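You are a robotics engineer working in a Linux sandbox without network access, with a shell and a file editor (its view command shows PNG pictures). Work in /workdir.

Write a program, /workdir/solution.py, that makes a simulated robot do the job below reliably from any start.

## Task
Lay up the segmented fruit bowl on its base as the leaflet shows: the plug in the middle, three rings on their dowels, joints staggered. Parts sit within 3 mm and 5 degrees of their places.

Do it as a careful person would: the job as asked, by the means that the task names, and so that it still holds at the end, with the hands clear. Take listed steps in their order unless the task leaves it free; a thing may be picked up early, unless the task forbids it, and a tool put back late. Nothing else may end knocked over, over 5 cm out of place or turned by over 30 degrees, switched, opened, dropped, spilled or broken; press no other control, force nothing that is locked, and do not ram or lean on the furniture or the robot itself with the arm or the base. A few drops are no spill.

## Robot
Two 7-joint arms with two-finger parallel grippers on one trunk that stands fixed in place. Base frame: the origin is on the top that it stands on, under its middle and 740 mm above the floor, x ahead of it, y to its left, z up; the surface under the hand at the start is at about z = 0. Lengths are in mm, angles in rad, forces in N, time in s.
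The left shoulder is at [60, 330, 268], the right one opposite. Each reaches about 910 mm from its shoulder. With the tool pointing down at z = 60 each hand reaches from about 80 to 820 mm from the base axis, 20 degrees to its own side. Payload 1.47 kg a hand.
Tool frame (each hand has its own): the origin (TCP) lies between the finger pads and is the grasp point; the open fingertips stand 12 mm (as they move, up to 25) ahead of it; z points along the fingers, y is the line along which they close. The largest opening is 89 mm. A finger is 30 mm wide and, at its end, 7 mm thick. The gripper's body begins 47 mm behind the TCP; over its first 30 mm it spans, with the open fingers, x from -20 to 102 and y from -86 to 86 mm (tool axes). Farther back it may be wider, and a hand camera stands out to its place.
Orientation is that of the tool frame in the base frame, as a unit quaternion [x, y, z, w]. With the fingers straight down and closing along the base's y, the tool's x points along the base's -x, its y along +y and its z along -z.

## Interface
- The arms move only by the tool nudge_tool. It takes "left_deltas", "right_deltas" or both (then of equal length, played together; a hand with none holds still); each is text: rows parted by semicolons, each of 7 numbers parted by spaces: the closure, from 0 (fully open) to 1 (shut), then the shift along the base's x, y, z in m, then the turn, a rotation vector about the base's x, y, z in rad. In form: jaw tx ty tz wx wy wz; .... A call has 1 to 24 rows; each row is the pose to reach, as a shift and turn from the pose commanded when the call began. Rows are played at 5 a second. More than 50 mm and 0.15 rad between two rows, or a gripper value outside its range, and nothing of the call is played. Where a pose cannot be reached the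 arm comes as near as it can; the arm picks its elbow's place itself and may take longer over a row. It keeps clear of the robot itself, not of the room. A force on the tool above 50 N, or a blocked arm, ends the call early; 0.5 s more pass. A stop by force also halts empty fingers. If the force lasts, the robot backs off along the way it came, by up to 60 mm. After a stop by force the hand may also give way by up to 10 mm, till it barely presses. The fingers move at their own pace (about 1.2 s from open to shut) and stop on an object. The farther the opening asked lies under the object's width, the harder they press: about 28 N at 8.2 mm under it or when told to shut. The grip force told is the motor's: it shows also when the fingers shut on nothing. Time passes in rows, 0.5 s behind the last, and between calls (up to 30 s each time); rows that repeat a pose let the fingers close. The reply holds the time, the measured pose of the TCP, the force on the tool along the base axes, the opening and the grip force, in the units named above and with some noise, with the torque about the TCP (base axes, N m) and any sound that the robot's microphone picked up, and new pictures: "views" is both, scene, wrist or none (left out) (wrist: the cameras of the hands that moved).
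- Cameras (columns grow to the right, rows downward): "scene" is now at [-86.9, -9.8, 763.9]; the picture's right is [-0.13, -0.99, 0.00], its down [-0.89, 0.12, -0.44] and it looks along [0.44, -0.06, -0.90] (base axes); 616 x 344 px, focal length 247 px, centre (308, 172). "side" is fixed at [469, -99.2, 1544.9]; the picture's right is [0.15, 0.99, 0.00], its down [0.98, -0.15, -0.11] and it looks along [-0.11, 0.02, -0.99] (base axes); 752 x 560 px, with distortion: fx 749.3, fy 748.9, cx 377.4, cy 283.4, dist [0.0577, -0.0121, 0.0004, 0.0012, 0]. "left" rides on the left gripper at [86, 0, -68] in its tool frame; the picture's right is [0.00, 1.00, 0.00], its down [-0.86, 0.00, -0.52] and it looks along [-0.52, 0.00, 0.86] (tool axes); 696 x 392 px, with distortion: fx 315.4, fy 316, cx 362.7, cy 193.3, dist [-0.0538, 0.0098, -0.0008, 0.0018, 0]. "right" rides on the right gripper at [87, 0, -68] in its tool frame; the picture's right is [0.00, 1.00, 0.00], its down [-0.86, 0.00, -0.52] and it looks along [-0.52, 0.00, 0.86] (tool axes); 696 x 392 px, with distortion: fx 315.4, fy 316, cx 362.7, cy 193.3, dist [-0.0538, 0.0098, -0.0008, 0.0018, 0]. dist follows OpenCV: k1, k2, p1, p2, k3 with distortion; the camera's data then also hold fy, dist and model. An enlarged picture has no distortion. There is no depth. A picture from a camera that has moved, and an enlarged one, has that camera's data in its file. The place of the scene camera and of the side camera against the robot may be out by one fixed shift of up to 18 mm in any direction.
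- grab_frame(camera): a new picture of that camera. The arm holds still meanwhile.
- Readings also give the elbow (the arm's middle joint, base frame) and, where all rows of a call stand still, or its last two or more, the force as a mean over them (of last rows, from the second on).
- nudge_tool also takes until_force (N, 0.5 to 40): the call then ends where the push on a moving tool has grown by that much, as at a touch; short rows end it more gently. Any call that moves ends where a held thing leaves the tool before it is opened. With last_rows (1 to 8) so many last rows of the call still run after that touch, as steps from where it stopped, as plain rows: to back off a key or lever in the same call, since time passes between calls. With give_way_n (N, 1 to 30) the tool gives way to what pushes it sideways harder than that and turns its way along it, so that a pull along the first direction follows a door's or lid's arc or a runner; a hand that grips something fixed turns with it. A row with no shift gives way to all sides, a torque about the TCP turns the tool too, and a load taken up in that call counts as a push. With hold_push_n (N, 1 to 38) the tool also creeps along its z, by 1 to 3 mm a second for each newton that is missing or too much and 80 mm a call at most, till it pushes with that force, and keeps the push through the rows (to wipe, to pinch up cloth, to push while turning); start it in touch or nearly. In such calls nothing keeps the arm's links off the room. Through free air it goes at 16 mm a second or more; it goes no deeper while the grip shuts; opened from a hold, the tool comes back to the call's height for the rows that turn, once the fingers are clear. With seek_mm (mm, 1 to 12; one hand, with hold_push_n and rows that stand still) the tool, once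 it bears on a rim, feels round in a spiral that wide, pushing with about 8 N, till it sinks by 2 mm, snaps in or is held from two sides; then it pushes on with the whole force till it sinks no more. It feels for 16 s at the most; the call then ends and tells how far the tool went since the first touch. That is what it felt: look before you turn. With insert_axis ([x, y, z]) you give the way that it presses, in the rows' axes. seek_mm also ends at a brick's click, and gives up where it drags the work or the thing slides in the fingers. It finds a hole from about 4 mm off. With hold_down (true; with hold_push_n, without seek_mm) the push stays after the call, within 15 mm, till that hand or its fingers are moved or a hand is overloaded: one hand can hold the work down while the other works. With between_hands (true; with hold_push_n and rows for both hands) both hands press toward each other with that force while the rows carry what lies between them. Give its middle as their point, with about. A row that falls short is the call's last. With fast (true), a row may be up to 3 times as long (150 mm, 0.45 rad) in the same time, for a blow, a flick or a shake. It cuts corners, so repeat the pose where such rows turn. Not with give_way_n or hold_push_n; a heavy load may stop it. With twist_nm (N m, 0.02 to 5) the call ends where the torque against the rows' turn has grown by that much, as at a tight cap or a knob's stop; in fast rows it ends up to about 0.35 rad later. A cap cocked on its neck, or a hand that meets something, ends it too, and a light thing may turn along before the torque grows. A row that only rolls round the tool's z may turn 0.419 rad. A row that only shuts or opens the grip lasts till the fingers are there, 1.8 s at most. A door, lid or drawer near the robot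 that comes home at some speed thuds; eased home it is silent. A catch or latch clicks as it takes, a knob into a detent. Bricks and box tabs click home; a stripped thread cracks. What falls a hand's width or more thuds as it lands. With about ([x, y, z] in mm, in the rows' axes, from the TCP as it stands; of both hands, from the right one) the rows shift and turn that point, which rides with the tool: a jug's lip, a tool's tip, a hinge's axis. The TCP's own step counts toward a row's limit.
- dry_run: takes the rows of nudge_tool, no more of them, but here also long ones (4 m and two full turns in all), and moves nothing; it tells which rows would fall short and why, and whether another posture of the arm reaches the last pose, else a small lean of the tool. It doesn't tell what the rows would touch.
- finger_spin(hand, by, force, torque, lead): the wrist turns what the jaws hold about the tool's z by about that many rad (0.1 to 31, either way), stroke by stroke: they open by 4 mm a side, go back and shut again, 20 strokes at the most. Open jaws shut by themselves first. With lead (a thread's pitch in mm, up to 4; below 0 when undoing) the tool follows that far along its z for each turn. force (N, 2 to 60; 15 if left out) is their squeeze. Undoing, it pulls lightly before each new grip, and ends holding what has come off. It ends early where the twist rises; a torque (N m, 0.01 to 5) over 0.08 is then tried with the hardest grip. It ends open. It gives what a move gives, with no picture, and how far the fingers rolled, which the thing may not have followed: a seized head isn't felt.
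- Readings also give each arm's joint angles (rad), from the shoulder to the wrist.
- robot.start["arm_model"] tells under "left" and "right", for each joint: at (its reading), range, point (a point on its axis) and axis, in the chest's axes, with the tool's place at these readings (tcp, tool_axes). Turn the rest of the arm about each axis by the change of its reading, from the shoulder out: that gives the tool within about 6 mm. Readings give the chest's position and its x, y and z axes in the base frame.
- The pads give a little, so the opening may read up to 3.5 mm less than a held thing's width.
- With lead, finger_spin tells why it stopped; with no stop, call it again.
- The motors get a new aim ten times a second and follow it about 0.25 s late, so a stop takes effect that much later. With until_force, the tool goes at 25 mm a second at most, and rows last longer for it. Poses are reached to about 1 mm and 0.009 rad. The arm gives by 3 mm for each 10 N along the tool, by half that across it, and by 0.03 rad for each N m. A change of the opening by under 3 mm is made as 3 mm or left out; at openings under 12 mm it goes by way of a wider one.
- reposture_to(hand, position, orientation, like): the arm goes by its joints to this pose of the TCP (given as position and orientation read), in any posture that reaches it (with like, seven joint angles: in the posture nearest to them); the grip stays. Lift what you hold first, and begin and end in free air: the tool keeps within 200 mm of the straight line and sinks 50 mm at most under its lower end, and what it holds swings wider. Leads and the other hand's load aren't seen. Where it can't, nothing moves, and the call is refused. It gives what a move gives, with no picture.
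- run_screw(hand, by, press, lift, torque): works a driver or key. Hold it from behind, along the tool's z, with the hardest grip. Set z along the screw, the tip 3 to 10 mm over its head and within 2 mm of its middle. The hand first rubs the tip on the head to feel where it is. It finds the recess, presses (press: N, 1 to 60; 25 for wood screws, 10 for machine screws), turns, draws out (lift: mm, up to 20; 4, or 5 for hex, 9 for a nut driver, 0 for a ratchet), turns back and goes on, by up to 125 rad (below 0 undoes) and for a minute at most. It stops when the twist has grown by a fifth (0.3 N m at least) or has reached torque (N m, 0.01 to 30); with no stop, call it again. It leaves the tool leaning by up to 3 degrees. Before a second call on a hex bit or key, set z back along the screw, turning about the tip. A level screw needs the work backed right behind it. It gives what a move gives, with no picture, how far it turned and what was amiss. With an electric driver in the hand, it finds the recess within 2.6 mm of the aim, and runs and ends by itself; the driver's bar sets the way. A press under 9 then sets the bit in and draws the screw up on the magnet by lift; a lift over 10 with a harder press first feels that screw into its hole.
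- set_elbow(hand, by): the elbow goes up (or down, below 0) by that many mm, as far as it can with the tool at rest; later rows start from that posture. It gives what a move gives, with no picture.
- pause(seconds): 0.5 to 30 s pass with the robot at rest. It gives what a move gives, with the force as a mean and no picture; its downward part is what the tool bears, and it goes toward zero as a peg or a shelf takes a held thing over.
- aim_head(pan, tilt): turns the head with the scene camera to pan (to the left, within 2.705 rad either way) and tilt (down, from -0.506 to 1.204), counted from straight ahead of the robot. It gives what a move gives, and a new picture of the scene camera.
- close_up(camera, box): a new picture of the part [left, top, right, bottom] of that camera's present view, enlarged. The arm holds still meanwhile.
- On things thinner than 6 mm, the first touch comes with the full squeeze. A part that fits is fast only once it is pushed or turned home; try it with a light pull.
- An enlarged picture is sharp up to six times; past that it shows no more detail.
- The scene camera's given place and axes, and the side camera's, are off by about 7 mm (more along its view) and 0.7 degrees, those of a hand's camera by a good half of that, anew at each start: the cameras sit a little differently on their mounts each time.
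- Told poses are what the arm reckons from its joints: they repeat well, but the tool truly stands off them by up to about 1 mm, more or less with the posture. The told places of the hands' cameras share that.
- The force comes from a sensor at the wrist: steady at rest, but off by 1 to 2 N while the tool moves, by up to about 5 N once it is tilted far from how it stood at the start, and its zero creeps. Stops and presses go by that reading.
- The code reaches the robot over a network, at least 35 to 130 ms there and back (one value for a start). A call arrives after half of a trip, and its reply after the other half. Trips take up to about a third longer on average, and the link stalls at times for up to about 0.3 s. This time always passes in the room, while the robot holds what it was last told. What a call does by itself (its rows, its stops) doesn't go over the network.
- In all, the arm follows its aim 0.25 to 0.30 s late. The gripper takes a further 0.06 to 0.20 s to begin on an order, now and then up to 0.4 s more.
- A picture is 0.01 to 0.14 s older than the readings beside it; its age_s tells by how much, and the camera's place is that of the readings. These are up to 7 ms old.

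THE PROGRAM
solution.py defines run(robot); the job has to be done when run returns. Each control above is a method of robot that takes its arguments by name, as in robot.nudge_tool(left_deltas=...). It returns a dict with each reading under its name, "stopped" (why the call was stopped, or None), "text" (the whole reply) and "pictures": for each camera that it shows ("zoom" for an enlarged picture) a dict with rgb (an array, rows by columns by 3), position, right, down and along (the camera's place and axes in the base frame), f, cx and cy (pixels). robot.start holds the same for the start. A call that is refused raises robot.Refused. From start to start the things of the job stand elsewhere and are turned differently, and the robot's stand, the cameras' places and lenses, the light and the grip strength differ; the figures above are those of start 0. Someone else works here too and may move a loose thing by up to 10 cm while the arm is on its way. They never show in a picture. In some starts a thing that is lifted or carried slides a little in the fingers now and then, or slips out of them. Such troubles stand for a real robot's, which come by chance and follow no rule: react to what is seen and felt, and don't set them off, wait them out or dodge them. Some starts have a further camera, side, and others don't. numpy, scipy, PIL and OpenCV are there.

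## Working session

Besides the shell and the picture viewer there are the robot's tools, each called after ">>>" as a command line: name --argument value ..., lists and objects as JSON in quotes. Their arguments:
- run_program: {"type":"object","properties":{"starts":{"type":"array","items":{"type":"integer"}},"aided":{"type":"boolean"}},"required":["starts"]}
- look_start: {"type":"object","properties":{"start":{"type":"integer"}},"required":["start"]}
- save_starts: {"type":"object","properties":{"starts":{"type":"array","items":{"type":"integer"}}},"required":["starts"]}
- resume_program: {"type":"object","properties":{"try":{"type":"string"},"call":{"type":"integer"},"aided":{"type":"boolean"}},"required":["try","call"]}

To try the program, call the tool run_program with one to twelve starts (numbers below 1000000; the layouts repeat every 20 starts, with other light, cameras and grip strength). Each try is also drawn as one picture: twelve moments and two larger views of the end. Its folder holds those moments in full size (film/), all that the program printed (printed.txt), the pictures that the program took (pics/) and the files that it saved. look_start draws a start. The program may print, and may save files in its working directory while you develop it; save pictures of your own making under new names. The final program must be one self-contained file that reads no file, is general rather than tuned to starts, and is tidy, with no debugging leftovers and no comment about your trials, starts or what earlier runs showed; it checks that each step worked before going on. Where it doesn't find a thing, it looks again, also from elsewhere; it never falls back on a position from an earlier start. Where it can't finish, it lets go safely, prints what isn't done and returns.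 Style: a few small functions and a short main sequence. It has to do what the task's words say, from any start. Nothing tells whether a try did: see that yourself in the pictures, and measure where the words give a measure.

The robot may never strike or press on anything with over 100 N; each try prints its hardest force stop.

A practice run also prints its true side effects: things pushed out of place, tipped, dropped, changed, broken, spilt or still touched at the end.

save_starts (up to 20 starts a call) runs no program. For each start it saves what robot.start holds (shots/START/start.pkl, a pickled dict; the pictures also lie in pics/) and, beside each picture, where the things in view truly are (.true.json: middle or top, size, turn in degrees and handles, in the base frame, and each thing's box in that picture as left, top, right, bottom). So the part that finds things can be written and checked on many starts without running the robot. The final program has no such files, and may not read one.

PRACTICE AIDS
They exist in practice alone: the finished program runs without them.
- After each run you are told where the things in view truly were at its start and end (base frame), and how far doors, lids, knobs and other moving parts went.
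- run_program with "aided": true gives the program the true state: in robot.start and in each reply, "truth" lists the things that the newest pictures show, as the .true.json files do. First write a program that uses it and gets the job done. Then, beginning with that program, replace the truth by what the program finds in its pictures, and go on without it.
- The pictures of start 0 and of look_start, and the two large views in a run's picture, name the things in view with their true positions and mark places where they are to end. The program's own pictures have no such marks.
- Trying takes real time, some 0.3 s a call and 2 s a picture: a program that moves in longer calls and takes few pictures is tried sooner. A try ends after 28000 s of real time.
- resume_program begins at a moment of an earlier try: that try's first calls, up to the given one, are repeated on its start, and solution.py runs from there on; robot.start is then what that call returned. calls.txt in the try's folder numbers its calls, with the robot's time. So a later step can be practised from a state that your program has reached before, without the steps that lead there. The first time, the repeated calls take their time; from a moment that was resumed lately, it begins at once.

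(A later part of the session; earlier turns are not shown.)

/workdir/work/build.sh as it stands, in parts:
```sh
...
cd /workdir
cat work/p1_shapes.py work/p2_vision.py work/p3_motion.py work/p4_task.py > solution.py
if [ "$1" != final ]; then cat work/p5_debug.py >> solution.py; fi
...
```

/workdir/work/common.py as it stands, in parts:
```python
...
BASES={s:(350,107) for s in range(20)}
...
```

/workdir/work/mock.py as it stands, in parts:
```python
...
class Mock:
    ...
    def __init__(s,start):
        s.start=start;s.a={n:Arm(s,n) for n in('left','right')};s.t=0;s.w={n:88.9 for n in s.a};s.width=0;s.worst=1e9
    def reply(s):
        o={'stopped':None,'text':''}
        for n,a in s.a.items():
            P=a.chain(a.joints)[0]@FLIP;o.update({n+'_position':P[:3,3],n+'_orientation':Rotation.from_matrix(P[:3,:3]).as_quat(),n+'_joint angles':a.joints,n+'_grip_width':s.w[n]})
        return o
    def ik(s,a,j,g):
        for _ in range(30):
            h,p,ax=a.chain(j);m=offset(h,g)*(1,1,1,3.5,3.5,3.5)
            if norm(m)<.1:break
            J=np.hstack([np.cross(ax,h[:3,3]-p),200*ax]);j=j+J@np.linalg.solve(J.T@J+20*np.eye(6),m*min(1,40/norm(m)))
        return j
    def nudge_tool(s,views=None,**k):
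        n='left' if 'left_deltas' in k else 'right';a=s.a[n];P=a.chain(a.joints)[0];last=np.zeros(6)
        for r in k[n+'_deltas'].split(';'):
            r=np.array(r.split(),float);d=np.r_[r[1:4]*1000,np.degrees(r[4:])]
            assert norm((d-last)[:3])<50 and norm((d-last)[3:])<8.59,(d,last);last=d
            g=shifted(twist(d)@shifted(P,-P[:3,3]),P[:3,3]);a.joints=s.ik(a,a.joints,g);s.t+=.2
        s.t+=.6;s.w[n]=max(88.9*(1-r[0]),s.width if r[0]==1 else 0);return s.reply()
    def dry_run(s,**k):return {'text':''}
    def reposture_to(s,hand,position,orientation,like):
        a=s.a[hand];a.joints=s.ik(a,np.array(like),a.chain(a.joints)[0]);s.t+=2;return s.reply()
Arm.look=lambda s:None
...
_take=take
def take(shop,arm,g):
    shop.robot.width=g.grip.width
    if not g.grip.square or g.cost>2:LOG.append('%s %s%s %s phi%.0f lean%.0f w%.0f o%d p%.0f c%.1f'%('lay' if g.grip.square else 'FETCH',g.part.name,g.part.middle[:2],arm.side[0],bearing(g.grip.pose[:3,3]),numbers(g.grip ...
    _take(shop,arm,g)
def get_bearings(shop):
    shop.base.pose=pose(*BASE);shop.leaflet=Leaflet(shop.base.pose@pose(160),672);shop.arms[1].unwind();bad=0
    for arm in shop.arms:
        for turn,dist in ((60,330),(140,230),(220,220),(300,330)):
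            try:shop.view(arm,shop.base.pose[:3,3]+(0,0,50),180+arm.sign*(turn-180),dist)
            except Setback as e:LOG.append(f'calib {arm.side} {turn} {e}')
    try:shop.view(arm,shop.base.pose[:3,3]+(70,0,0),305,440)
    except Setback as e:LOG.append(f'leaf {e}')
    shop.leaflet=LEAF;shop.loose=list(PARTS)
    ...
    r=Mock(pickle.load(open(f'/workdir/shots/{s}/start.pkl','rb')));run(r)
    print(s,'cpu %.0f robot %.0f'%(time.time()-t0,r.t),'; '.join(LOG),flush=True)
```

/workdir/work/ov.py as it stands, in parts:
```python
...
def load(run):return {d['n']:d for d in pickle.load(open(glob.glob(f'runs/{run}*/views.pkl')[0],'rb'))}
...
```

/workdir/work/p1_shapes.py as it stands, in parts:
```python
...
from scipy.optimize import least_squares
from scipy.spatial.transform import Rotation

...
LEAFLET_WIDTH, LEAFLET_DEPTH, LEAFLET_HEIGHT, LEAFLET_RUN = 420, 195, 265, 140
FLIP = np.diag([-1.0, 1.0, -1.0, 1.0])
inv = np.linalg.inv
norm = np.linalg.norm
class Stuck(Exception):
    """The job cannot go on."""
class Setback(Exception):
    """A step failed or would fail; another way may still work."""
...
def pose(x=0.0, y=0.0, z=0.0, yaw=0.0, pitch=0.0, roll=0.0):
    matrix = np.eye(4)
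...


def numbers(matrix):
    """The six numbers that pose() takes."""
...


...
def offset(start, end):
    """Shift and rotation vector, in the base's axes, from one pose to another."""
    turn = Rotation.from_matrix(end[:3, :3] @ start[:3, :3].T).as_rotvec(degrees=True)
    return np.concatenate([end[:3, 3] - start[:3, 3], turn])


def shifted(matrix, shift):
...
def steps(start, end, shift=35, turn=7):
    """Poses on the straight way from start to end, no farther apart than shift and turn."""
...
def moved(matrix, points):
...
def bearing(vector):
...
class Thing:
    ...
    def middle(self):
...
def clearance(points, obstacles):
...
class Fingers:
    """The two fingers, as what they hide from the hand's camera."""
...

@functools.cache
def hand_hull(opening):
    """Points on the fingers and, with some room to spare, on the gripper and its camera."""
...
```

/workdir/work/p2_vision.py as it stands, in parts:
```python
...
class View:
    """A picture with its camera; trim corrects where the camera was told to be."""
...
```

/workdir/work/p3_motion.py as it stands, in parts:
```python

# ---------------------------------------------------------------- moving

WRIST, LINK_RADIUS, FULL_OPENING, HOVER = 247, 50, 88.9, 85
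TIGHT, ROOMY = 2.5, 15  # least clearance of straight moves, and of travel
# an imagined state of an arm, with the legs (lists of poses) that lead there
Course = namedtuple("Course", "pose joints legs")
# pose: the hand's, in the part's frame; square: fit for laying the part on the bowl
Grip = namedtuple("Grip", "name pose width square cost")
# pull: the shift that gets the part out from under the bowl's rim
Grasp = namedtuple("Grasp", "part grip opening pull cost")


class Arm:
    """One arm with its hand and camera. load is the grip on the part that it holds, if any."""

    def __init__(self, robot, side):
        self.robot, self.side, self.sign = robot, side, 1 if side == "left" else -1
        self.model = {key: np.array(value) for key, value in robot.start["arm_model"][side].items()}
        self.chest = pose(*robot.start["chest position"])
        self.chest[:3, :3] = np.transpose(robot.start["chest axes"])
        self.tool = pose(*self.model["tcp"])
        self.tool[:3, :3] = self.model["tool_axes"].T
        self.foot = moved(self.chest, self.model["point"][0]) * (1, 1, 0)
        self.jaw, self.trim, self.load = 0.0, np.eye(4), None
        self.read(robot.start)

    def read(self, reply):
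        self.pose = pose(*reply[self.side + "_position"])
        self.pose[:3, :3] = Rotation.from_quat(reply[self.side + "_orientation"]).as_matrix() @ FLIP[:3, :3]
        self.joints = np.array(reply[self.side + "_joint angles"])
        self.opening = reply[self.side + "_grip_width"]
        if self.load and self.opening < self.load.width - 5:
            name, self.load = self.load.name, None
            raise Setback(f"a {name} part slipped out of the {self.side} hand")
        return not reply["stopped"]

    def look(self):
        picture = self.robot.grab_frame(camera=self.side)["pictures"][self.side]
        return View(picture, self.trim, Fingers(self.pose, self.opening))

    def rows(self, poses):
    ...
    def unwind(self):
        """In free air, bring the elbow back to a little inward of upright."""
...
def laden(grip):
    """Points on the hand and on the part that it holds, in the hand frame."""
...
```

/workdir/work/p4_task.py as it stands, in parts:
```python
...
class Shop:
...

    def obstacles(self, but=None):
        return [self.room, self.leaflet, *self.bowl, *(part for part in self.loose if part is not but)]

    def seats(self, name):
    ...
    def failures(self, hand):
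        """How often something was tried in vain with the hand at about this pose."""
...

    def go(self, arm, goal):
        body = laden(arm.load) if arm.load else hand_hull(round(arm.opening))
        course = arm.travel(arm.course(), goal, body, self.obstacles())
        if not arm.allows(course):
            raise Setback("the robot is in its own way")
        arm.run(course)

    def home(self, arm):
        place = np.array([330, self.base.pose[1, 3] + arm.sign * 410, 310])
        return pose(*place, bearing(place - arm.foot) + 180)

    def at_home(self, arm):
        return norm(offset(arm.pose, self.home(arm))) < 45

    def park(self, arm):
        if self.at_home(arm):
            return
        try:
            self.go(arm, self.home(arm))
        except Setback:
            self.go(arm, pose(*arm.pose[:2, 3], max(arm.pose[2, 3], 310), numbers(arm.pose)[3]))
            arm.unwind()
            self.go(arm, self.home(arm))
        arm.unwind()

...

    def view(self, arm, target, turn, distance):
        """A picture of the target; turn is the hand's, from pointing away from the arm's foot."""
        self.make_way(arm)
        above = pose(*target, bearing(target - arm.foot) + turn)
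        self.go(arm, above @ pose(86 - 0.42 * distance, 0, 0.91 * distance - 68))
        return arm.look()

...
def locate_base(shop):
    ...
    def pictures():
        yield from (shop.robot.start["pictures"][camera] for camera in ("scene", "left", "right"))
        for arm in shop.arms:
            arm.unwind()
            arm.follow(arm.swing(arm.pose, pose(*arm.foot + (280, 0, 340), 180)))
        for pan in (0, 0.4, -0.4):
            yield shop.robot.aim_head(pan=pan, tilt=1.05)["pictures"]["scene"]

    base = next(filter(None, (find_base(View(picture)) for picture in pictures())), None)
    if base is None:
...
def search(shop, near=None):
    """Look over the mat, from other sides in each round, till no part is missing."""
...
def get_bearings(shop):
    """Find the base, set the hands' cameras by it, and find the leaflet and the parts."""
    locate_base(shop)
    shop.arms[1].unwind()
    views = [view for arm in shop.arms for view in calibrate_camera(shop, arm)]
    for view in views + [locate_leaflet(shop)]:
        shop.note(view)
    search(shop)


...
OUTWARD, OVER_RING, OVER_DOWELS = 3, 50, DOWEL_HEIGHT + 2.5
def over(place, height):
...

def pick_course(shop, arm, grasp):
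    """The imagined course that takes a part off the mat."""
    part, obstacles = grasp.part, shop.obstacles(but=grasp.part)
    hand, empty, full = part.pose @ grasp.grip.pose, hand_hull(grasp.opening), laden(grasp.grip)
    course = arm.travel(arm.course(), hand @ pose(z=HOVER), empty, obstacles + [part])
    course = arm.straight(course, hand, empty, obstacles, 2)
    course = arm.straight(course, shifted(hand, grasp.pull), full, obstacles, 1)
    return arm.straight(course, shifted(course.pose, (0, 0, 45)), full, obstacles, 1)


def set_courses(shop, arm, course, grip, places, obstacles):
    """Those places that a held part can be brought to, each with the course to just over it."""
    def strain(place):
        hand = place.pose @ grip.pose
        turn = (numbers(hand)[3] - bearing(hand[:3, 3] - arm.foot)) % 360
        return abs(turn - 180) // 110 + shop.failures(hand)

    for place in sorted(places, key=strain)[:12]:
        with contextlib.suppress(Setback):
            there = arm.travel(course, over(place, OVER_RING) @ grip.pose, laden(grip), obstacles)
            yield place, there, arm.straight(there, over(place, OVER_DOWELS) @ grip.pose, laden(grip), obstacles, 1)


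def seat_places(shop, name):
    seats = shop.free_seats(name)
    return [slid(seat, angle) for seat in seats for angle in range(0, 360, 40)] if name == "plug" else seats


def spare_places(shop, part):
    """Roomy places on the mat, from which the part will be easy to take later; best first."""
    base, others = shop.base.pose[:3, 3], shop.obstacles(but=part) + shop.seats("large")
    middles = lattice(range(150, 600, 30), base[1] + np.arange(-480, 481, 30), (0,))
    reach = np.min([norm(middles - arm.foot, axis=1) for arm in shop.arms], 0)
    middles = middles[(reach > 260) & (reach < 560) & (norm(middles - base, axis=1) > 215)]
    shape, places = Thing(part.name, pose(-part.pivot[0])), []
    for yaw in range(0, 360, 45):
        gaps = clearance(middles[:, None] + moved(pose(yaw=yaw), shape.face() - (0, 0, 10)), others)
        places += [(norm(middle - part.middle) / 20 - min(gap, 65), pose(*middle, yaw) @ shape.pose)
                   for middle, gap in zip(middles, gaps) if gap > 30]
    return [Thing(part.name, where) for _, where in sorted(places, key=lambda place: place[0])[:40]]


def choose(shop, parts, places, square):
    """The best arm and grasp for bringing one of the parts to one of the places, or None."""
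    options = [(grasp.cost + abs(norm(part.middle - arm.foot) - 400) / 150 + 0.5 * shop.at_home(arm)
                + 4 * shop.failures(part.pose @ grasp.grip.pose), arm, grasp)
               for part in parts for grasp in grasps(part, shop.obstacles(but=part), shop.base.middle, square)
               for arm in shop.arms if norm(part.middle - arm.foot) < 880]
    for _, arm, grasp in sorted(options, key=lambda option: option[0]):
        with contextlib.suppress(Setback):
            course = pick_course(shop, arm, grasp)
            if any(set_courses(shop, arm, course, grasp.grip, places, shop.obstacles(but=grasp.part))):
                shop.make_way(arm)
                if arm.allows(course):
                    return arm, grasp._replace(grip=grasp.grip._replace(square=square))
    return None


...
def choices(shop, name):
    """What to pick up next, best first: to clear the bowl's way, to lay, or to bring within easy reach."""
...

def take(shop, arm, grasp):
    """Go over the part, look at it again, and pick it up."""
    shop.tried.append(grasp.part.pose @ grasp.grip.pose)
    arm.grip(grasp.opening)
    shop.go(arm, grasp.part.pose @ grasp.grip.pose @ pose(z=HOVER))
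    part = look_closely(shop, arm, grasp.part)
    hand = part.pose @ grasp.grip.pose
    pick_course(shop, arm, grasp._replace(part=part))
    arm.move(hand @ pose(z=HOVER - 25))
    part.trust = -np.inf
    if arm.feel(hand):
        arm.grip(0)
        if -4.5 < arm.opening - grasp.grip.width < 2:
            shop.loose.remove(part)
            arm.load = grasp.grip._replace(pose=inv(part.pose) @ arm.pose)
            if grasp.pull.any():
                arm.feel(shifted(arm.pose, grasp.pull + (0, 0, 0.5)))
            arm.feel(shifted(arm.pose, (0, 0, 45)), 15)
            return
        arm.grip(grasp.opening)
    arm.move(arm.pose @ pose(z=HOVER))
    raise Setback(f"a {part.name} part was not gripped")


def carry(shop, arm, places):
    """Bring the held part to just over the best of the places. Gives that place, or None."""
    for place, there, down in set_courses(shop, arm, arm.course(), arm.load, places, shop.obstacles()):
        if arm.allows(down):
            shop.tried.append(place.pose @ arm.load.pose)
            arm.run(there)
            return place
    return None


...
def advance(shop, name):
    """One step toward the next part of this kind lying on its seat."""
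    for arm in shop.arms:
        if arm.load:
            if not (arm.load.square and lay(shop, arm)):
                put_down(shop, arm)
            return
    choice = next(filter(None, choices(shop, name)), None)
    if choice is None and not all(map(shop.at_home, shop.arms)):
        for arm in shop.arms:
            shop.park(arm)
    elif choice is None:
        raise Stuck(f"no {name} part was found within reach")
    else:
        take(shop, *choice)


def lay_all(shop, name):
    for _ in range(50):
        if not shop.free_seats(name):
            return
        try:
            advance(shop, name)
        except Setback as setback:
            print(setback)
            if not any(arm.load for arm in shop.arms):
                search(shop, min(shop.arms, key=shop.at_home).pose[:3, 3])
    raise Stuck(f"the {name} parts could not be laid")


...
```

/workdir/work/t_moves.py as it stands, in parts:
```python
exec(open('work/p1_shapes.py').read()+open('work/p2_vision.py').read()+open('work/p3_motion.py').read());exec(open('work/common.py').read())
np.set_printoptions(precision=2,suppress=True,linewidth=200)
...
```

```bash
cd /workdir/work && python3 -c "
import pickle,numpy as np
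np.set_printoptions(precision=2,suppress=True,linewidth=200)
s=pickle.load(open('../shots/0/start.pkl','rb'))
for side in('left','right'):
    m=s['arm_model'][side]
    for k,v in m.items(): print(side,k,np.array(v).tolist() if k!='point' else np.array(v).round().tolist())
from common import *
for i in range(20):
    s=pickle.load(open(f'../shots/{i}/start.pkl','rb'))
    print(i,BASES[i],'L',np.array(s['left_position']).round(),np.array(s['left_joint angles']),'R',np.array(s['right_position']).round(),np.array(s['right_joint angles']))
"; cat e_rep.py; cat ../runs/012_start0/printed.txt | head -40
```

```text
left at [0.72379, 0.03054, 0.09931, 1.63886, -0.00279, 1.47201, -2.31745]
left range [[-3.05433, 3.05433], [-2.02458, 2.05949], [-3.05433, 3.05433], [-0.05236, 3.15905], [-3.05433, 3.05433], [-1.65806, 3.10669], [-3.05433, 3.05433]]
left point [[60.0, 330.0, 0.0], [60.0, 330.0, 0.0], [67.0, 324.0, 293.0], [102.0, 286.0, 291.0], [339.0, 30.0, 335.0], [339.0, 30.0, 335.0], [391.0, -26.0, 238.0]]
left axis [[0.0, 0.0, -1.0], [0.6622, 0.7493, 0.0], [-0.0229, 0.0202, -0.9995], [0.7332, 0.68, -0.003], [-0.6765, 0.7299, 0.0984], [0.7334, 0.6798, -0.0002], [-0.0001, 0.0004, 1.0]]
left slides [False, False, False, False, False, False, False]
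left tcp [391.1, -25.7, 88.0]
left tool_axes [[-1.0, -0.0008, 0.0], [-0.0008, 1.0, -0.0004], [0.0001, -0.0004, -1.0]]
right at [-1.10287, -0.39759, 0.60092, 2.0539, 0.22427, 1.42454, 2.57052]
right range [[-3.05433, 3.05433], [-2.02458, 2.05949], [-3.05433, 3.05433], [-0.05236, 3.15905], [-3.05433, 3.05433], [-1.65806, 3.10669], [-3.05433, 3.05433]]
right point [[60.0, -330.0, 0.0], [60.0, -330.0, 0.0], [9.0, -229.0, 270.0], [53.0, -251.0, 287.0], [357.0, -426.0, 312.0], [357.0, -426.0, 312.0], [421.0, -467.0, 215.0]]
right axis [[0.0, 0.0, 1.0], [0.8925, 0.4511, 0.0], [-0.1746, 0.3455, 0.922], [0.5011, 0.8373, -0.2189], [0.8317, -0.5358, -0.1456], [0.5417, 0.8406, 0.0012], [0.0008, 0.0009, -1.0]]
right slides [False, False, False, False, False, False, False]
right tcp [420.8, -467.0, 65.1]
right tool_axes [[-1.0, 0.0013, -0.0008], [0.0013, 1.0, 0.0009], [0.0008, 0.0009, -1.0]]
0 (350, -93) L [391. -26. 356.] [ 0.72  0.03  0.1   1.64 -0.    1.47 -2.32] R [ 421. -467.  333.] [-1.1  -0.4   0.6   2.05  0.22  1.42  2.57]
1 (350, -193) L [455. -85. 299.] [ 0.77  0.34  0.06  1.41 -0.02  1.4  -2.32] R [ 316. -481.  373.] [-0.94 -0.62  0.27  2.15  0.15  1.59  2.42]
2 (350, 107) L [411. 351. 320.] [ 1.2  -0.82 -0.85  2.15 -0.58  1.59 -2.62] R [527. -82. 365.] [ 0.05  0.22  0.52  1.41 -0.11  1.55 -2.58]
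3 (350, -93) L [463.  -4. 353.] [ 0.51  0.17  0.21  1.48 -0.04  1.5  -2.42] R [ 482. -414.  302.] [-0.99 -0.23  0.72  2.    0.15  1.31  2.81]
4 (300, 56.5) L [362. 148. 371.] [ 1.06 -0.45 -0.39  2.03 -0.17  1.54 -2.43] R [ 350. -176.  356.] [ 0.81 -0.52 -0.24  2.14 -0.12  1.51 -2.52]
5 (350, 107) L [370. 279. 358.] [ 1.13 -0.75 -0.62  2.15 -0.41  1.64 -2.52] R [ 374. -118.  340.] [ 0.71 -0.34 -0.09  2.06 -0.03  1.42 -2.52]
6 (350, 107) L [416. 203. 273.] [ 1.57 -0.68 -0.96  2.21 -0.56  1.4  -2.29] R [ 377. -106.  309.] [ 0.81 -0.31 -0.16  2.12 -0.05  1.33 -2.48]
7 (350, 107) L [378. 267. 304.] [ 0.56 -0.56 -0.28  2.31 -0.15  1.37 -2.8 ] R [383. -82. 320.] [ 0.77 -0.25 -0.1   2.03 -0.03  1.35 -2.46]
8 (350, 107) L [365. 284. 371.] [-0.82 -0.75  0.6   2.12  0.4   1.67  2.83] R [383. -82. 352.] [ 0.76 -0.24 -0.09  1.94 -0.02  1.45 -2.47]
9 (350, 7) L [373. 120. 345.] [ 0.76 -0.35 -0.14  2.05 -0.04  1.44 -2.5 ] R [ 381. -263.  315.] [ 1.01 -0.65 -0.59  2.25 -0.34  1.46 -2.58]
10 (350, 107) L [464. 438. 293.] [-1.22 -0.33  0.84  2.06  0.25  1.3   2.67] R [462. -31. 360.] [ 0.49  0.09  0.16  1.56 -0.01  1.5  -2.49]
11 (350, 107) L [420. 304. 263.] [ 1.13 -0.65 -0.85  2.29 -0.48  1.34 -2.62] R [389. -45. 334.] [ 0.64 -0.15  0.07  1.9   0.01  1.39 -2.44]
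12 (300, -142.6) L [390. -37. 276.] [ 0.75  0.05  0.09  1.84 -0.01  1.25 -2.3 ] R [ 420. -484.  272.] [-1.17 -0.38  0.67  2.2   0.24  1.25  2.52]
13 (350, 107) L [398. 235. 305.] [ 1.17 -0.6  -0.68  2.22 -0.37  1.42 -2.51] R [384. -81. 303.] [ 0.78 -0.24 -0.11  2.08 -0.03  1.3  -2.46]
14 (350, 107) L [426. 447. 319.] [-1.13 -0.43  0.67  2.1   0.27  1.4   2.58] R [463. -25. 370.] [ 0.43  0.11  0.24  1.51 -0.03  1.52 -2.48]
15 (350, 107) L [460. 410. 316.] [-1.01 -0.33  0.69  2.04  0.21  1.36  2.76] R [384. -76. 352.] [ 0.74 -0.22 -0.07  1.92 -0.02  1.44 -2.46]
16 (350, 107) L [362. 288. 338.] [ 1.13 -0.81 -0.63  2.23 -0.45  1.62 -2.5 ] R [381. -89. 308.] [ 0.78 -0.26 -0.12  2.08 -0.03  1.32 -2.47]
17 (350, -193) L [318. -38. 372.] [ 0.76 -0.09  0.19  1.73  0.02  1.5  -2.2 ] R [ 153. -608.  338.] [-1.15 -0.63 -0.07  2.28 -0.04  1.49  1.94]
18 (350, 107) L [348. 181. 359.] [ 1.19 -0.61 -0.49  2.13 -0.28  1.56 -2.36] R [ 450. -109.  276.] [ 0.55 -0.1  -0.03  2.01 -0.    1.23 -2.62]
19 (350, 107) L [323. 222. 372.] [ 1.18 -0.76 -0.48  2.17 -0.32  1.67 -2.35] R [ 370. -128.  334.] [ 0.6  -0.37 -0.02  2.1  -0.01  1.41 -2.56]

def run(robot):
    np.set_printoptions(precision=2, suppress=True, linewidth=200)
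    a=Arm(robot,'left');t=0
    for j in ([0.5,-0.3,0.35,2.1,0.1,1.3,-2.0],[0.5,-0.3,0.35,2.1,0.1,1.3,2.4],[-0.8,-0.3,0.35,2.1,0.1,1.3,2.4],[0.7,0.1,0.35,1.7,0,1.35,-2.0],[0.75,0.1,0.35,1.7,0,1.35,-2.0],[-0.9,0.4,0.35,1.5,0,1.2,0]):
        j=np.array(j);P=a.chain(j)[0];d=abs(j-a.joints)
        try:r=robot.reposture_to(hand='left',position=P[:3,3].tolist(),orientation=Rotation.from_matrix((P@FLIP)[:3,:3]).as_quat().tolist(),like=j.tolist())
        except robot.Refused as e:print('refused',e);continue
        a.read(r);print('dq',d,'dt %.2f'%(r['time_s']-t),'err',a.joints-j,offset(P,a.pose),r['stopped']);t=r['time_s']
    print([l for l in r['text'].split('\n') if not l.startswith(('left_','right_'))])
dq [0.22 0.33 0.25 0.46 0.1  0.17 0.32] dt 1.30 err [ 0.02  0.   -0.02  0.   -0.01 -0.01  0.  ] [ 0.07 -0.18 -0.44 -0.16 -0.14 -0.15] None
dq [0.02 0.   0.02 0.   0.01 0.01 4.4 ] dt 5.70 err [-0.01  0.    0.01  0.   -0.   -0.    0.  ] [ 0.01 -0.13 -0.24  0.17 -0.18  0.11] None
dq [1.29 0.   0.01 0.   0.   0.   0.  ] dt 2.50 err [-0.01  0.    0.01 -0.    0.    0.   -0.  ] [-0.32  0.45  0.06 -0.16 -0.08  0.12] None
dq [1.51 0.4  0.01 0.4  0.1  0.05 4.4 ] dt 5.70 err [-0.15  0.01  0.16 -0.   -0.02  0.    0.02] [-0.02 -0.03 -0.31  0.21 -0.08  0.05] None
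dq [0.2  0.01 0.16 0.   0.02 0.   0.02] dt 1.00 err [-0.    0.    0.   -0.01 -0.    0.    0.  ] [ 0.4  -0.5   0.29  0.16  0.01  0.16] None
dq [1.65 0.3  0.   0.19 0.   0.15 2.  ] dt 3.90 err [-0.01  0.    0.01  0.   -0.01 -0.    0.  ] [ 0.26 -0.05  0.54  0.06 -0.17 -0.01] None
['time_s: 20.1', 'chest position: [0.1, 0.1, 268.0]', 'chest axes: [[1.0, 0.0, 0.0], [0.0, 1.0, 0.0], [0.0, 0.0, 1.0]]', 'head pan, tilt: [-0.134, 1.112]']
```

```bash
cd /workdir/work && cp p3_motion.py old_p3.py && cp p4_task.py old_p4.py && python3 - <<'EOF'
s=open('p3_motion.py').read()
tail=s[s.index("@functools.cache\ndef grips"):]
head='''

# ---------------------------------------------------------------- moving

LINK_RADIUS, FULL_OPENING, HOVER = 50, 88.9, 85
TIGHT, ROOMY = 2.5, 22  # least clearance of straight moves, and of swings
# an imagined state of an arm, and the legs that lead there: (pose, joint angles or None if straight)
Course = namedtuple("Course", "pose joints legs")
# pose: the hand's, in the part's frame; square: fit for laying the part on the bowl
Grip = namedtuple("Grip", "name pose width square cost")
# pull: the shift that gets the part out from under the bowl's rim
Grasp = namedtuple("Grasp", "part grip opening pull cost")


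class Linkage:
    """The geometry of one arm, for planning its ways."""

    def __init__(self, start, side):
        self.side, self.sign = side, 1 if side == "left" else -1
        model = {key: np.array(value) for key, value in start["arm_model"][side].items()}
        self.rest, self.range, self.points = model["at"], model["range"].T, model["point"]
        self.axes = model["axis"] / norm(model["axis"], axis=1, keepdims=True)
        self.screws = np.zeros((7, 4, 4))
        self.screws[:, :3, :3] = np.cross(np.eye(3), self.axes[:, None])
        self.screws[:, :3, 3] = np.cross(self.points, self.axes)
        self.chest, self.tool = pose(*start["chest position"]), pose(*model["tcp"])
        self.chest[:3, :3], self.tool[:3, :3] = np.transpose(start["chest axes"]), model["tool_axes"].T
        self.foot = moved(self.chest, self.points[0]) * (1, 1, 0)

    def chain(self, joints):
        """The hand's pose, and each joint's place and axis, at these joint angles (or rows of them)."""
        angles = (joints - self.rest)[..., None, None]
        turns = np.eye(4) + np.sin(angles) * self.screws + (1 - np.cos(angles)) * (self.screws @ self.screws)
        frames = np.stack(list(itertools.accumulate(np.moveaxis(turns, -3, 0), np.matmul, initial=self.chest))[1:], -3)
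        points, axes = ((frames[..., :3, :3] @ vectors[..., None])[..., 0] for vectors in (self.points, self.axes))
        return frames[..., 6, :, :] @ self.tool @ FLIP, points + frames[..., :3, 3], axes

    def links(self, joints):
        """Middles of balls that fill the arm from the elbow on; elbow and wrist bulge outward."""
        points, axes = (np.moveaxis(vectors, -2, 0) for vectors in self.chain(joints)[1:])
        elbow, wrist = points[3] + 68 * self.sign * axes[3], points[5] + 50 * self.sign * axes[5]
        waist = points[5] + 0.55 * axes[4] * ((points[3] - points[5]) * axes[4]).sum(-1, keepdims=True)
        return np.stack([*points[[2, 3, 5, 6]], *np.linspace(elbow, waist, 4), *np.linspace(wrist, waist, 4)], -2)

    def solve(self, joints, goal, free=1):
        """The nearest joint angles for a pose, as the robot would choose them; free masks the joints."""
        for _ in range(14):
            hand, points, axes = self.chain(joints)
            miss = offset(hand, goal) * (1, 1, 1, 3.5, 3.5, 3.5)
            if norm(miss) < 0.5:
                joints = (joints + np.pi) % (2 * np.pi) - np.pi
                if min((joints - self.range[0]).min(), (self.range[1] - joints).min()) > 0.12:
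                    return joints
                break
            slopes = np.hstack([np.cross(axes, hand[:3, 3] - points), 200 * axes]) * np.reshape(free, (-1, 1))
            step = slopes @ np.linalg.solve(slopes.T @ slopes + 20 * np.eye(6), miss)
            joints = joints + step / max(1, 2 * abs(step).max())
        raise Setback("a pose is out of reach")

    def postures(self, goal, obstacles):
        """Joint angles for a pose, with the elbow up and a little to either side; the roomiest first."""
        found = []
        for swivel in (0.3, -0.3, 0.8, -0.8):
            turn = np.radians(bearing(goal[:3, 3] - self.foot)) * self.axes[0, 2]
            guess = np.array([turn - swivel, 0, swivel, 1.9, 0, 1.25, 0])
            hand, _, axes = self.chain(guess)
            guess[6] = np.radians(offset(hand, goal)[3:] @ axes[6])
            with contextlib.suppress(Setback):
                joints = self.solve(guess, goal, np.arange(7) != 2)
                found.append((min(clearance(self.links(joints), obstacles), LINK_RADIUS + 40), joints))
        return [joints for gap, joints in sorted(found, key=lambda item: -item[0]) if gap > LINK_RADIUS]

    def sweep(self, hands, joints, body, obstacles, margin):
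        """Make sure that the arm, and body (points in the hand frame), keep clear on a way."""
        swept = body @ hands[:, :3, :3].transpose(0, 2, 1) + hands[:, None, :3, 3]
        if not keeps_clear(swept, obstacles, margin, strict=margin == ROOMY):
            raise Setback("the hand would hit something")
        if not keeps_clear(self.links(joints), obstacles, LINK_RADIUS):
            raise Setback("the arm would hit something")

    def straight(self, course, goal, body, obstacles, margin=TIGHT):
        """The course continued straight to the goal."""
        if norm(offset(course.pose, goal)) < 1:
            return course
        joints = np.array(list(itertools.accumulate(steps(course.pose, goal), self.solve, initial=course.joints)))
        if abs(np.diff(joints, axis=0)).max() > 0.6:
            raise Setback("a pose is out of reach")
        self.sweep(np.array([course.pose] + steps(course.pose, goal, 12)), joints, body, obstacles, margin)
        return Course(goal, joints[-1], course.legs + [(goal, None)])

    def swing(self, course, end, body, obstacles):
        """The course continued to these joint angles, all joints turning evenly."""
        change = abs(end - course.joints)
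        joints = np.linspace(course.joints, end, int((change * (14, 14, 8, 12, 8, 8, 4)).max()) + 3)
        self.sweep(self.chain(joints)[0], joints, body, obstacles, ROOMY)
        stops = np.linspace(course.joints, end, int(change[:6].max() / 1.2) + 2)[1:]
        return Course(self.chain(end)[0], end, course.legs + list(zip(self.chain(stops)[0], stops)))

    def travel(self, course, goals, body, obstacles):
        """The course continued up, across as low as is clear, and down through the goals."""
        def lifted(start, height):
            return self.straight(start, shifted(start.pose, (0, 0, max(0, height - start.pose[2, 3]))), body, obstacles)

        if clearance(moved(goals[-1], body), obstacles) < TIGHT:
            raise Setback("the hand would hit something")
        for joints in self.postures(goals[-1], obstacles):
            for height in (150, 200, 260, 340):
                with contextlib.suppress(Setback):
                    way_back = self.straight(Course(goals[-1], joints, []), goals[0], body, obstacles)
                    across = self.swing(lifted(course, height), lifted(way_back, height).joints, body, obstacles)
                    return Course(goals[-1], joints, across.legs + [(goal, None) for goal in goals])
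        raise Setback(f"the {self.side} arm has no clear way")


class Arm(Linkage):
    """One arm with its hand and camera. load is the grip on the part that it holds, if any."""

    def __init__(self, robot, side):
        super().__init__(robot.start, side)
        self.robot, self.jaw, self.trim, self.load = robot, 0.0, np.eye(4), None
        self.read(robot.start)

    def read(self, reply):
        self.pose = pose(*reply[self.side + "_position"])
        self.pose[:3, :3] = Rotation.from_quat(reply[self.side + "_orientation"]).as_matrix() @ FLIP[:3, :3]
        self.joints = np.array(reply[self.side + "_joint angles"])
        self.opening = reply[self.side + "_grip_width"]
        self.balls = np.vstack([self.links(self.joints), moved(self.pose, HAND_BALLS)])
        if self.load and self.opening < self.load.width - 5:
            name, self.load = self.load.name, None
            raise Setback(f"a {name} part slipped out of the {self.side} hand")
        return not reply["stopped"]

    def distance(self, points):
        """Distance of points from the arm as it stands, with room to spare."""
        return cdist(points.reshape(-1, 3), self.balls).min(1).reshape(points.shape[:-1]) - LINK_RADIUS - 20

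    def course(self):
        return Course(self.pose, self.joints, [])

    def body(self):
        return laden(self.load) if self.load else hand_hull(round(self.opening))

    def look(self):
        picture = self.robot.grab_frame(camera=self.side)["pictures"][self.side]
        return View(picture, self.trim, Fingers(self.pose, self.opening))

    def rows(self, poses):
        ways = [offset(self.pose, goal) * np.repeat((0.001, np.pi / 180), 3) for goal in poses]
        return {self.side + "_deltas": ";".join(" ".join(f"{value:.6f}" for value in (self.jaw, *way)) for way in ways)}

    def follow(self, poses, **options):
        """Go through the poses. Tells whether nothing stopped the arm."""
        return all(self.read(self.robot.nudge_tool(**self.rows(poses[first:first + 20]), views="none", **options))
                   for first in range(0, len(poses), 20))

    def move(self, goal):
        return self.follow(steps(self.pose, goal))

    def feel(self, goal, force=10, pace=5):
        """Go slowly and straight to the goal. Tells whether nothing was in the way."""
        return self.follow(steps(self.pose, goal, pace), until_force=force)

    def press(self, force):
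        self.follow([self.pose] * 8, hold_push_n=force)

    def grip(self, opening):
        self.jaw = float(np.clip(1 - opening / FULL_OPENING, 0, 1))
        self.follow([self.pose] * 3)

    def reposture(self, goal, joints):
        turn = Rotation.from_matrix((goal @ FLIP)[:3, :3]).as_quat()
        with contextlib.suppress(self.robot.Refused):
            self.read(self.robot.reposture_to(hand=self.side, position=goal[:3, 3].tolist(),
                                              orientation=turn.tolist(), like=joints.tolist()))

    def run(self, legs):
        for goal, joints in legs:
            if joints is not None:
                self.reposture(goal, joints)
            elif norm(offset(self.pose, goal)) > 2.5:
                self.move(goal)
            if norm(offset(self.pose, goal)) > 6:
                raise Setback(f"the {self.side} arm was stopped on its way")

    def allows(self, goal):
        """Whether the robot itself finds the straight way to the goal in reach and clear of its own body."""
        return "fall short" not in self.robot.dry_run(**self.rows(steps(self.pose, goal)))["text"]


def keeps_clear(swept, obstacles, margin, strict=False):
    """Whether moving points keep the margin from all obstacles, or else come no nearer than at first."""
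    middles = swept.mean(1)
    sizes = norm(swept - middles[:, None], axis=2).max(1)
    for obstacle in obstacles:
        if isinstance(obstacle, Thing) and swept[..., 2].min() > obstacle.middle[2] + 40 + margin:
            continue
        near = obstacle.distance(middles) < sizes + margin
        gaps = obstacle.distance(swept[near]).min(1)
        if near.any() and gaps.min() < (min(margin, gaps[0] - 0.5) if near[0] and not strict else margin):
            return False
    return True


'''
open('p3_motion.py','w').write(head+tail)
s=open('p1_shapes.py').read()
s=s.replace("from scipy.spatial.transform import Rotation","from scipy.spatial.distance import cdist\nfrom scipy.spatial.transform import Rotation")
s=s.replace("""    turn = Rotation.from_matrix(end[:3, :3] @ start[:3, :3].T).as_rotvec(degrees=True)
    return np.concatenate([end[:3, 3] - start[:3, 3], turn])""","""    turn = cv2.Rodrigues(end[:3, :3] @ start[:3, :3].T)[0][:, 0]
    return np.concatenate([end[:3, 3] - start[:3, 3], np.degrees(turn)])""")
s=s.replace("FLIP = np.diag","HAND_BALLS = np.array([(0, 0, 20), (0, 0, 90), (0, 0, 160), (0, 0, 220), (-70, 0, 85)])\nFLIP = np.diag")
open('p1_shapes.py','w').write(s)
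EOF
python3 - <<'EOF'
import os;os.chdir('/workdir/work')
s=open('p4_task.py').read()
def rep(a,b):
    global s
    assert s.count(a)==1,a
    s=s.replace(a,b)
rep('''    def obstacles(self, but=None):
        return [self.room, self.leaflet, *self.bowl, *(part for part in self.loose if part is not but)]
''','''    def obstacles(self, arm=None, but=None):
        """All that is in the way of this arm, or of either, but one loose part."""
        arms = [other for other in self.arms if arm and other is not arm]
        return [self.room, self.leaflet, *arms, *self.bowl, *(part for part in self.loose if part is not but)]
''')
a=s.index("    def go(self, arm, goal):");b=s.index("    def view(self")
s=s[:a]+'''    def go(self, arm, goal):
        arm.run(arm.travel(arm.course(), [goal], arm.body(), self.obstacles(arm)).legs)

    def park(self, arm):
        """Bring the arm to its own side of the bowl, high up."""
        place = np.array([330, self.base.pose[1, 3] + arm.sign * 400, 310])
        if norm(arm.pose[:3, 3] - place) > 45:
            self.go(arm, pose(*place, bearing(place - arm.foot) + 180))

    def make_way(self, arm):
        """Get the other arm out of this one's way."""
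        self.park(next(other for other in self.arms if other is not arm))

'''+s[b:]
rep('''            arm.unwind()
            arm.follow(arm.swing(arm.pose, pose(*arm.foot + (280, 0, 340), 180)))
''','''            goal = pose(*arm.foot + (280, 0, 340), 180)
            arm.reposture(goal, arm.postures(goal, [shop.base])[0])
''')
rep("    shop.arms[1].unwind()\n","")
a=s.index("def pick_course");b=s.index("def seat_places")
s=s[:a]+'''def pick_course(shop, arm, grasp):
    """The imagined course that takes a part off the mat. Its last legs: in, out from under the rim, up."""
    hand, obstacles = grasp.part.pose @ grasp.grip.pose, shop.obstacles(arm, grasp.part)
    course = arm.travel(arm.course(), [hand @ pose(z=HOVER), hand], hand_hull(grasp.opening), obstacles)
    lifted = arm.straight(course, shifted(hand, grasp.pull), laden(grasp.grip), obstacles, 1)
    lifted = arm.straight(lifted, shifted(lifted.pose, (0, 0, 45)), laden(grasp.grip), obstacles, 1)
    return lifted._replace(legs=course.legs[:-1])


def set_courses(shop, arm, course, grip, places, obstacles):
    """Those places that a held part can be brought to, each with the legs to well over it."""
    def strain(place):
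        hand = place.pose @ grip.pose
        turn = (numbers(hand)[3] - bearing(hand[:3, 3] - arm.foot)) % 360
        return abs(turn - 180) // 110 + shop.failures(hand)

    for place in sorted(places, key=strain)[:12]:
        with contextlib.suppress(Setback):
            goals = [over(place, height) @ grip.pose for height in (OVER_RING, OVER_DOWELS)]
            yield place, arm.travel(course._replace(legs=[]), goals, laden(grip), obstacles).legs[:-1]


'''+s[b:]
rep('''    middles = middles[(reach > 260) & (reach < 560) & (norm(middles - base, axis=1) > 215)]
''','''    middles = middles[(reach < 560) & (norm(middles - base, axis=1) > 215)
                      & (clearance(middles[:, None] + [(0, 0, 100), (0, 0, 200)], others[:2]) > 150)]
''')
rep('''    options = [(grasp.cost + abs(norm(part.middle - arm.foot) - 400) / 150 + 0.5 * shop.at_home(arm)
''','''    options = [(grasp.cost + abs(norm(part.middle - arm.foot) - 400) / 150
''')
rep('''            if any(set_courses(shop, arm, course, grasp.grip, places, shop.obstacles(but=grasp.part))):
                shop.make_way(arm)
                if arm.allows(course):
                    return arm, grasp._replace(grip=grasp.grip._replace(square=square))
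''','''            if any(set_courses(shop, arm, course, grasp.grip, places, shop.obstacles(arm, grasp.part))):
                return arm, grasp._replace(grip=grasp.grip._replace(square=square)), course.legs
''')
rep("def take(shop, arm, grasp):","def take(shop, arm, grasp, legs):")
rep('''    shop.go(arm, grasp.part.pose @ grasp.grip.pose @ pose(z=HOVER))
''','''    arm.run(legs)
''')
rep('''    pick_course(shop, arm, grasp._replace(part=part))
''','''    arm.straight(arm.course(), hand, arm.body(), shop.obstacles(arm, part), 1.5)
    if not arm.allows(hand):
        raise Setback("the robot is in its own way")
''')
rep('''    for place, there, down in set_courses(shop, arm, arm.course(), arm.load, places, shop.obstacles()):
        if arm.allows(down):
            shop.tried.append(place.pose @ arm.load.pose)
            arm.run(there)
            return place
''','''    for place, legs in set_courses(shop, arm, arm.course(), arm.load, places, shop.obstacles(arm)):
        shop.tried.append(place.pose @ arm.load.pose)
        arm.run(legs)
        return place
''')
rep('''    choice = next(filter(None, choices(shop, name)), None)
    if choice is None and not all(map(shop.at_home, shop.arms)):
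        for arm in shop.arms:
            shop.park(arm)
    elif choice is None:
        raise Stuck(f"no {name} part was found within reach")
    else:
        take(shop, *choice)
''','''    for arm in shop.arms:
        shop.park(arm)
    choice = next(filter(None, choices(shop, name)), None)
    if choice is None:
        raise Stuck(f"no {name} part was found within reach")
    take(shop, *choice)
''')
rep("search(shop, min(shop.arms, key=shop.at_home).pose[:3, 3])","search(shop, min((arm.pose[:3, 3] for arm in shop.arms), key=lambda place: place[2]))")
open('p4_task.py','w').write(s)

s=open('mock.py').read()
rep('''        a=s.a[hand];a.joints=s.ik(a,np.array(like),a.chain(a.joints)[0]);s.t+=2;return s.reply()''',
'''        a=s.a[hand];like=np.array(like);H=a.chain(np.linspace(a.joints,like,15))[0][:,:3,3];u=H[-1]-H[0];t=np.clip((H-H[0])@u/(u@u+1e-9),0,1)
        s.dev=max(s.dev,norm(H-H[0]-t[:,None]*u,axis=1).max());s.sink=max(s.sink,min(H[0,2],H[-1,2])-H[:,2].min())
        s.t+=.8+abs(like-a.joints).max()/.9;a.joints=like;return s.reply()''')
rep("s.worst=1e9","s.dev=s.sink=0")
rep("def take(shop,arm,g):","def take(shop,arm,g,legs):");rep("_take(shop,arm,g)\n","_take(shop,arm,g,legs)\n")
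rep("shop.arms[1].unwind();bad=0","bad=0")
rep("'cpu %.0f robot %.0f'%(time.time()-t0,r.t)","'cpu %.0f robot %.0f dev %.0f sink %.0f'%(time.time()-t0,r.t,r.dev,r.sink)")
open('mock.py','w').write(s)
EOF
(timeout 500 python3 mock.py 0 1 2 3 4 5 6 7 8 9 > o1.txt 2>&1 &) ; timeout 500 python3 mock.py 10 11 12 13 14 15 16 17 18 19 > o2.txt 2>&1; sleep 20; cut -c1-330 o1.txt o2.txt | uniq -c | head -60
```

```text
      1 Not done: no large part was found within reach
      1 0 cpu 32 robot 384 dev 103 sink 13 FETCH medium[440. -61.] r phi-24 lean0 w38 o52 p15 c3.0; FETCH medium[ 422. -218.] r phi0 lean0 w38 o52 p0 c0.0; lay small[ 553. -351.] r phi12 lean0 w38 o46 p0 c3.3; lay small[ 204. -404.] l phi-18 lean15 w38 o46 p0 c3.5
      1 Not done: no small part was found within reach
      1 1 cpu 2 robot 127 dev 73 sink 0 
      1 the arm would hit something
      1 2 cpu 5 robot 347 dev 102 sink 3 lay small[ 583. -177.] r phi18 lean15 w38 o52 p0 c2.5
      1 10 cpu 6 robot 357 dev 79 sink 5 
      1 Not done: there is no place to put a part down
      1 11 cpu 1 robot 54 dev 65 sink 0 FETCH medium[327.   5.] l phi23 lean0 w8 o22 p15 c9.9
      1 12 cpu 15 robot 455 dev 127 sink 11 FETCH large[ 186. -316.] l phi8 lean30 w33 o47 p0 c3.0; lay small[ 176. -487.] r phi18 lean15 w38 o52 p0 c2.5; FETCH small[  27. -145.] l phi34 lean0 w38 o52 p0 c2.8; FETCH medium[ 84. 188.] l phi13 lean45 w38 o52 p0 c4.5
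      1 13 cpu 10 robot 427 dev 82 sink 5 calib left 60 the right arm has no clear way; calib left 140 the right arm has no clear way; calib left 220 the right arm has no clear way; calib left 300 the right arm has no clear way; FETCH small[ 255. -333.] r phi-11 lean30 w38 o52 p0 c3.0; FETCH medium[187. 430.] l phi-9 lean30 w38 o52 p0 c
      1 14 cpu 8 robot 378 dev 79 sink 1 FETCH medium[333.  -8.] r phi-23 lean0 w8 o22 p0 c7.0; lay large[ 227. -205.] r phi8 lean15 w33 o47 p0 c2.5
      1 15 cpu 7 robot 380 dev 104 sink 4 calib left 60 the right arm has no clear way; calib left 140 the right arm has no clear way; calib left 220 the right arm has no clear way; calib left 300 the right arm has no clear way; FETCH plug[263. 370.] l phi0 lean15 w30 o44 p0 c1.5; lay small[ 203. -259.] r phi18 lean15 w38 o52 p0 c2.5; l
      1 16 cpu 8 robot 330 dev 90 sink 1 calib left 60 the right arm has no clear way; calib left 140 the right arm has no clear way; calib left 220 the right arm has no clear way; calib left 300 the right arm has no clear way; lay small[139. 217.] r phi-18 lean15 w38 o52 p0 c2.5; lay small[ 274. -289.] r phi6 lean15 w38 o52 p0 c3.5; la
      1 17 cpu 15 robot 410 dev 85 sink 5 FETCH medium[ 460. -127.] r phi17 lean15 w38 o52 p15 c3.5; FETCH large[346. -51.] r phi0 lean0 w33 o47 p30 c2.0
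      1 18 cpu 7 robot 359 dev 104 sink 1 lay small[ 207. -250.] r phi18 lean15 w38 o52 p0 c2.5
      1 19 cpu 6 robot 360 dev 133 sink 9 calib left 60 the right arm has no clear way; calib left 140 the right arm has no clear way; calib left 220 the right arm has no clear way; calib left 300 the right arm has no clear way; FETCH small[192. 389.] l phi-11 lean30 w38 o52 p0 c3.0
```

```bash
cd /workdir/work; pgrep -fa mock.py; cut -c1-260 o1.txt | uniq -c | head -30
```

```text
      1 Not done: no large part was found within reach
      1 0 cpu 32 robot 384 dev 103 sink 13 FETCH medium[440. -61.] r phi-24 lean0 w38 o52 p15 c3.0; FETCH medium[ 422. -218.] r phi0 lean0 w38 o52 p0 c0.0; lay small[ 553. -351.] r phi12 lean0 w38 o46 p0 c3.3; lay small[ 204. -404.] l phi-18 lean15 w38 o46 p0 c3.5
      1 Not done: no small part was found within reach
      1 1 cpu 2 robot 127 dev 73 sink 0 
      1 the arm would hit something
      1 2 cpu 5 robot 347 dev 102 sink 3 lay small[ 583. -177.] r phi18 lean15 w38 o52 p0 c2.5
      1 Not done: no medium part was found within reach
      1 3 cpu 118 robot 265 dev 79 sink 0 FETCH large[455.  -2.] r phi0 lean0 w33 o47 p15 c1.0; lay plug[289. -21.] r phi0 lean0 w30 o44 p15 c2.4
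      1 4 cpu 29 robot 472 dev 94 sink 55 FETCH large[321. 194.] l phi0 lean0 w33 o47 p15 c1.5; FETCH small[ 66. 200.] r phi-45 lean30 w38 o52 p0 c5.8; FETCH small[ 207. -325.] r phi13 lean30 w38 o52 p0 c5.0; FETCH medium[184. 458.] l phi-9 lean30 w38 o52 p0 c3.0; lay
      1 5 cpu 6 robot 338 dev 93 sink 23 calib left 60 the right arm has no clear way; calib left 140 the right arm has no clear way; calib left 220 the right arm has no clear way; calib left 300 the right arm has no clear way
      1 6 cpu 7 robot 333 dev 135 sink 14 calib left 60 the right arm has no clear way; calib left 140 the right arm has no clear way; calib left 220 the right arm has no clear way; calib left 300 the right arm has no clear way; lay small[ 244. -219.] r phi6 lean15 w3
      1 7 cpu 6 robot 363 dev 95 sink 3 calib left 60 the right arm has no clear way; calib left 140 the right arm has no clear way; calib left 220 the right arm has no clear way; calib left 300 the right arm has no clear way; FETCH small[462. 120.] l phi-23 lean0 w8 
      1 8 cpu 5 robot 338 dev 83 sink 6 calib left 60 the right arm has no clear way; calib left 140 the right arm has no clear way; calib left 220 the right arm has no clear way; calib left 300 the right arm has no clear way; lay small[216. 402.] l phi18 lean15 w38 o
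      1 Not done: no medium part was found within reach
      1 9 cpu 22 robot 288 dev 86 sink 0 FETCH medium[ 320. -109.] r phi12 lean0 w38 o52 p0 c1.4; FETCH small[ 215. -300.] r phi-30 lean15 w38 o52 p0 c3.5
```

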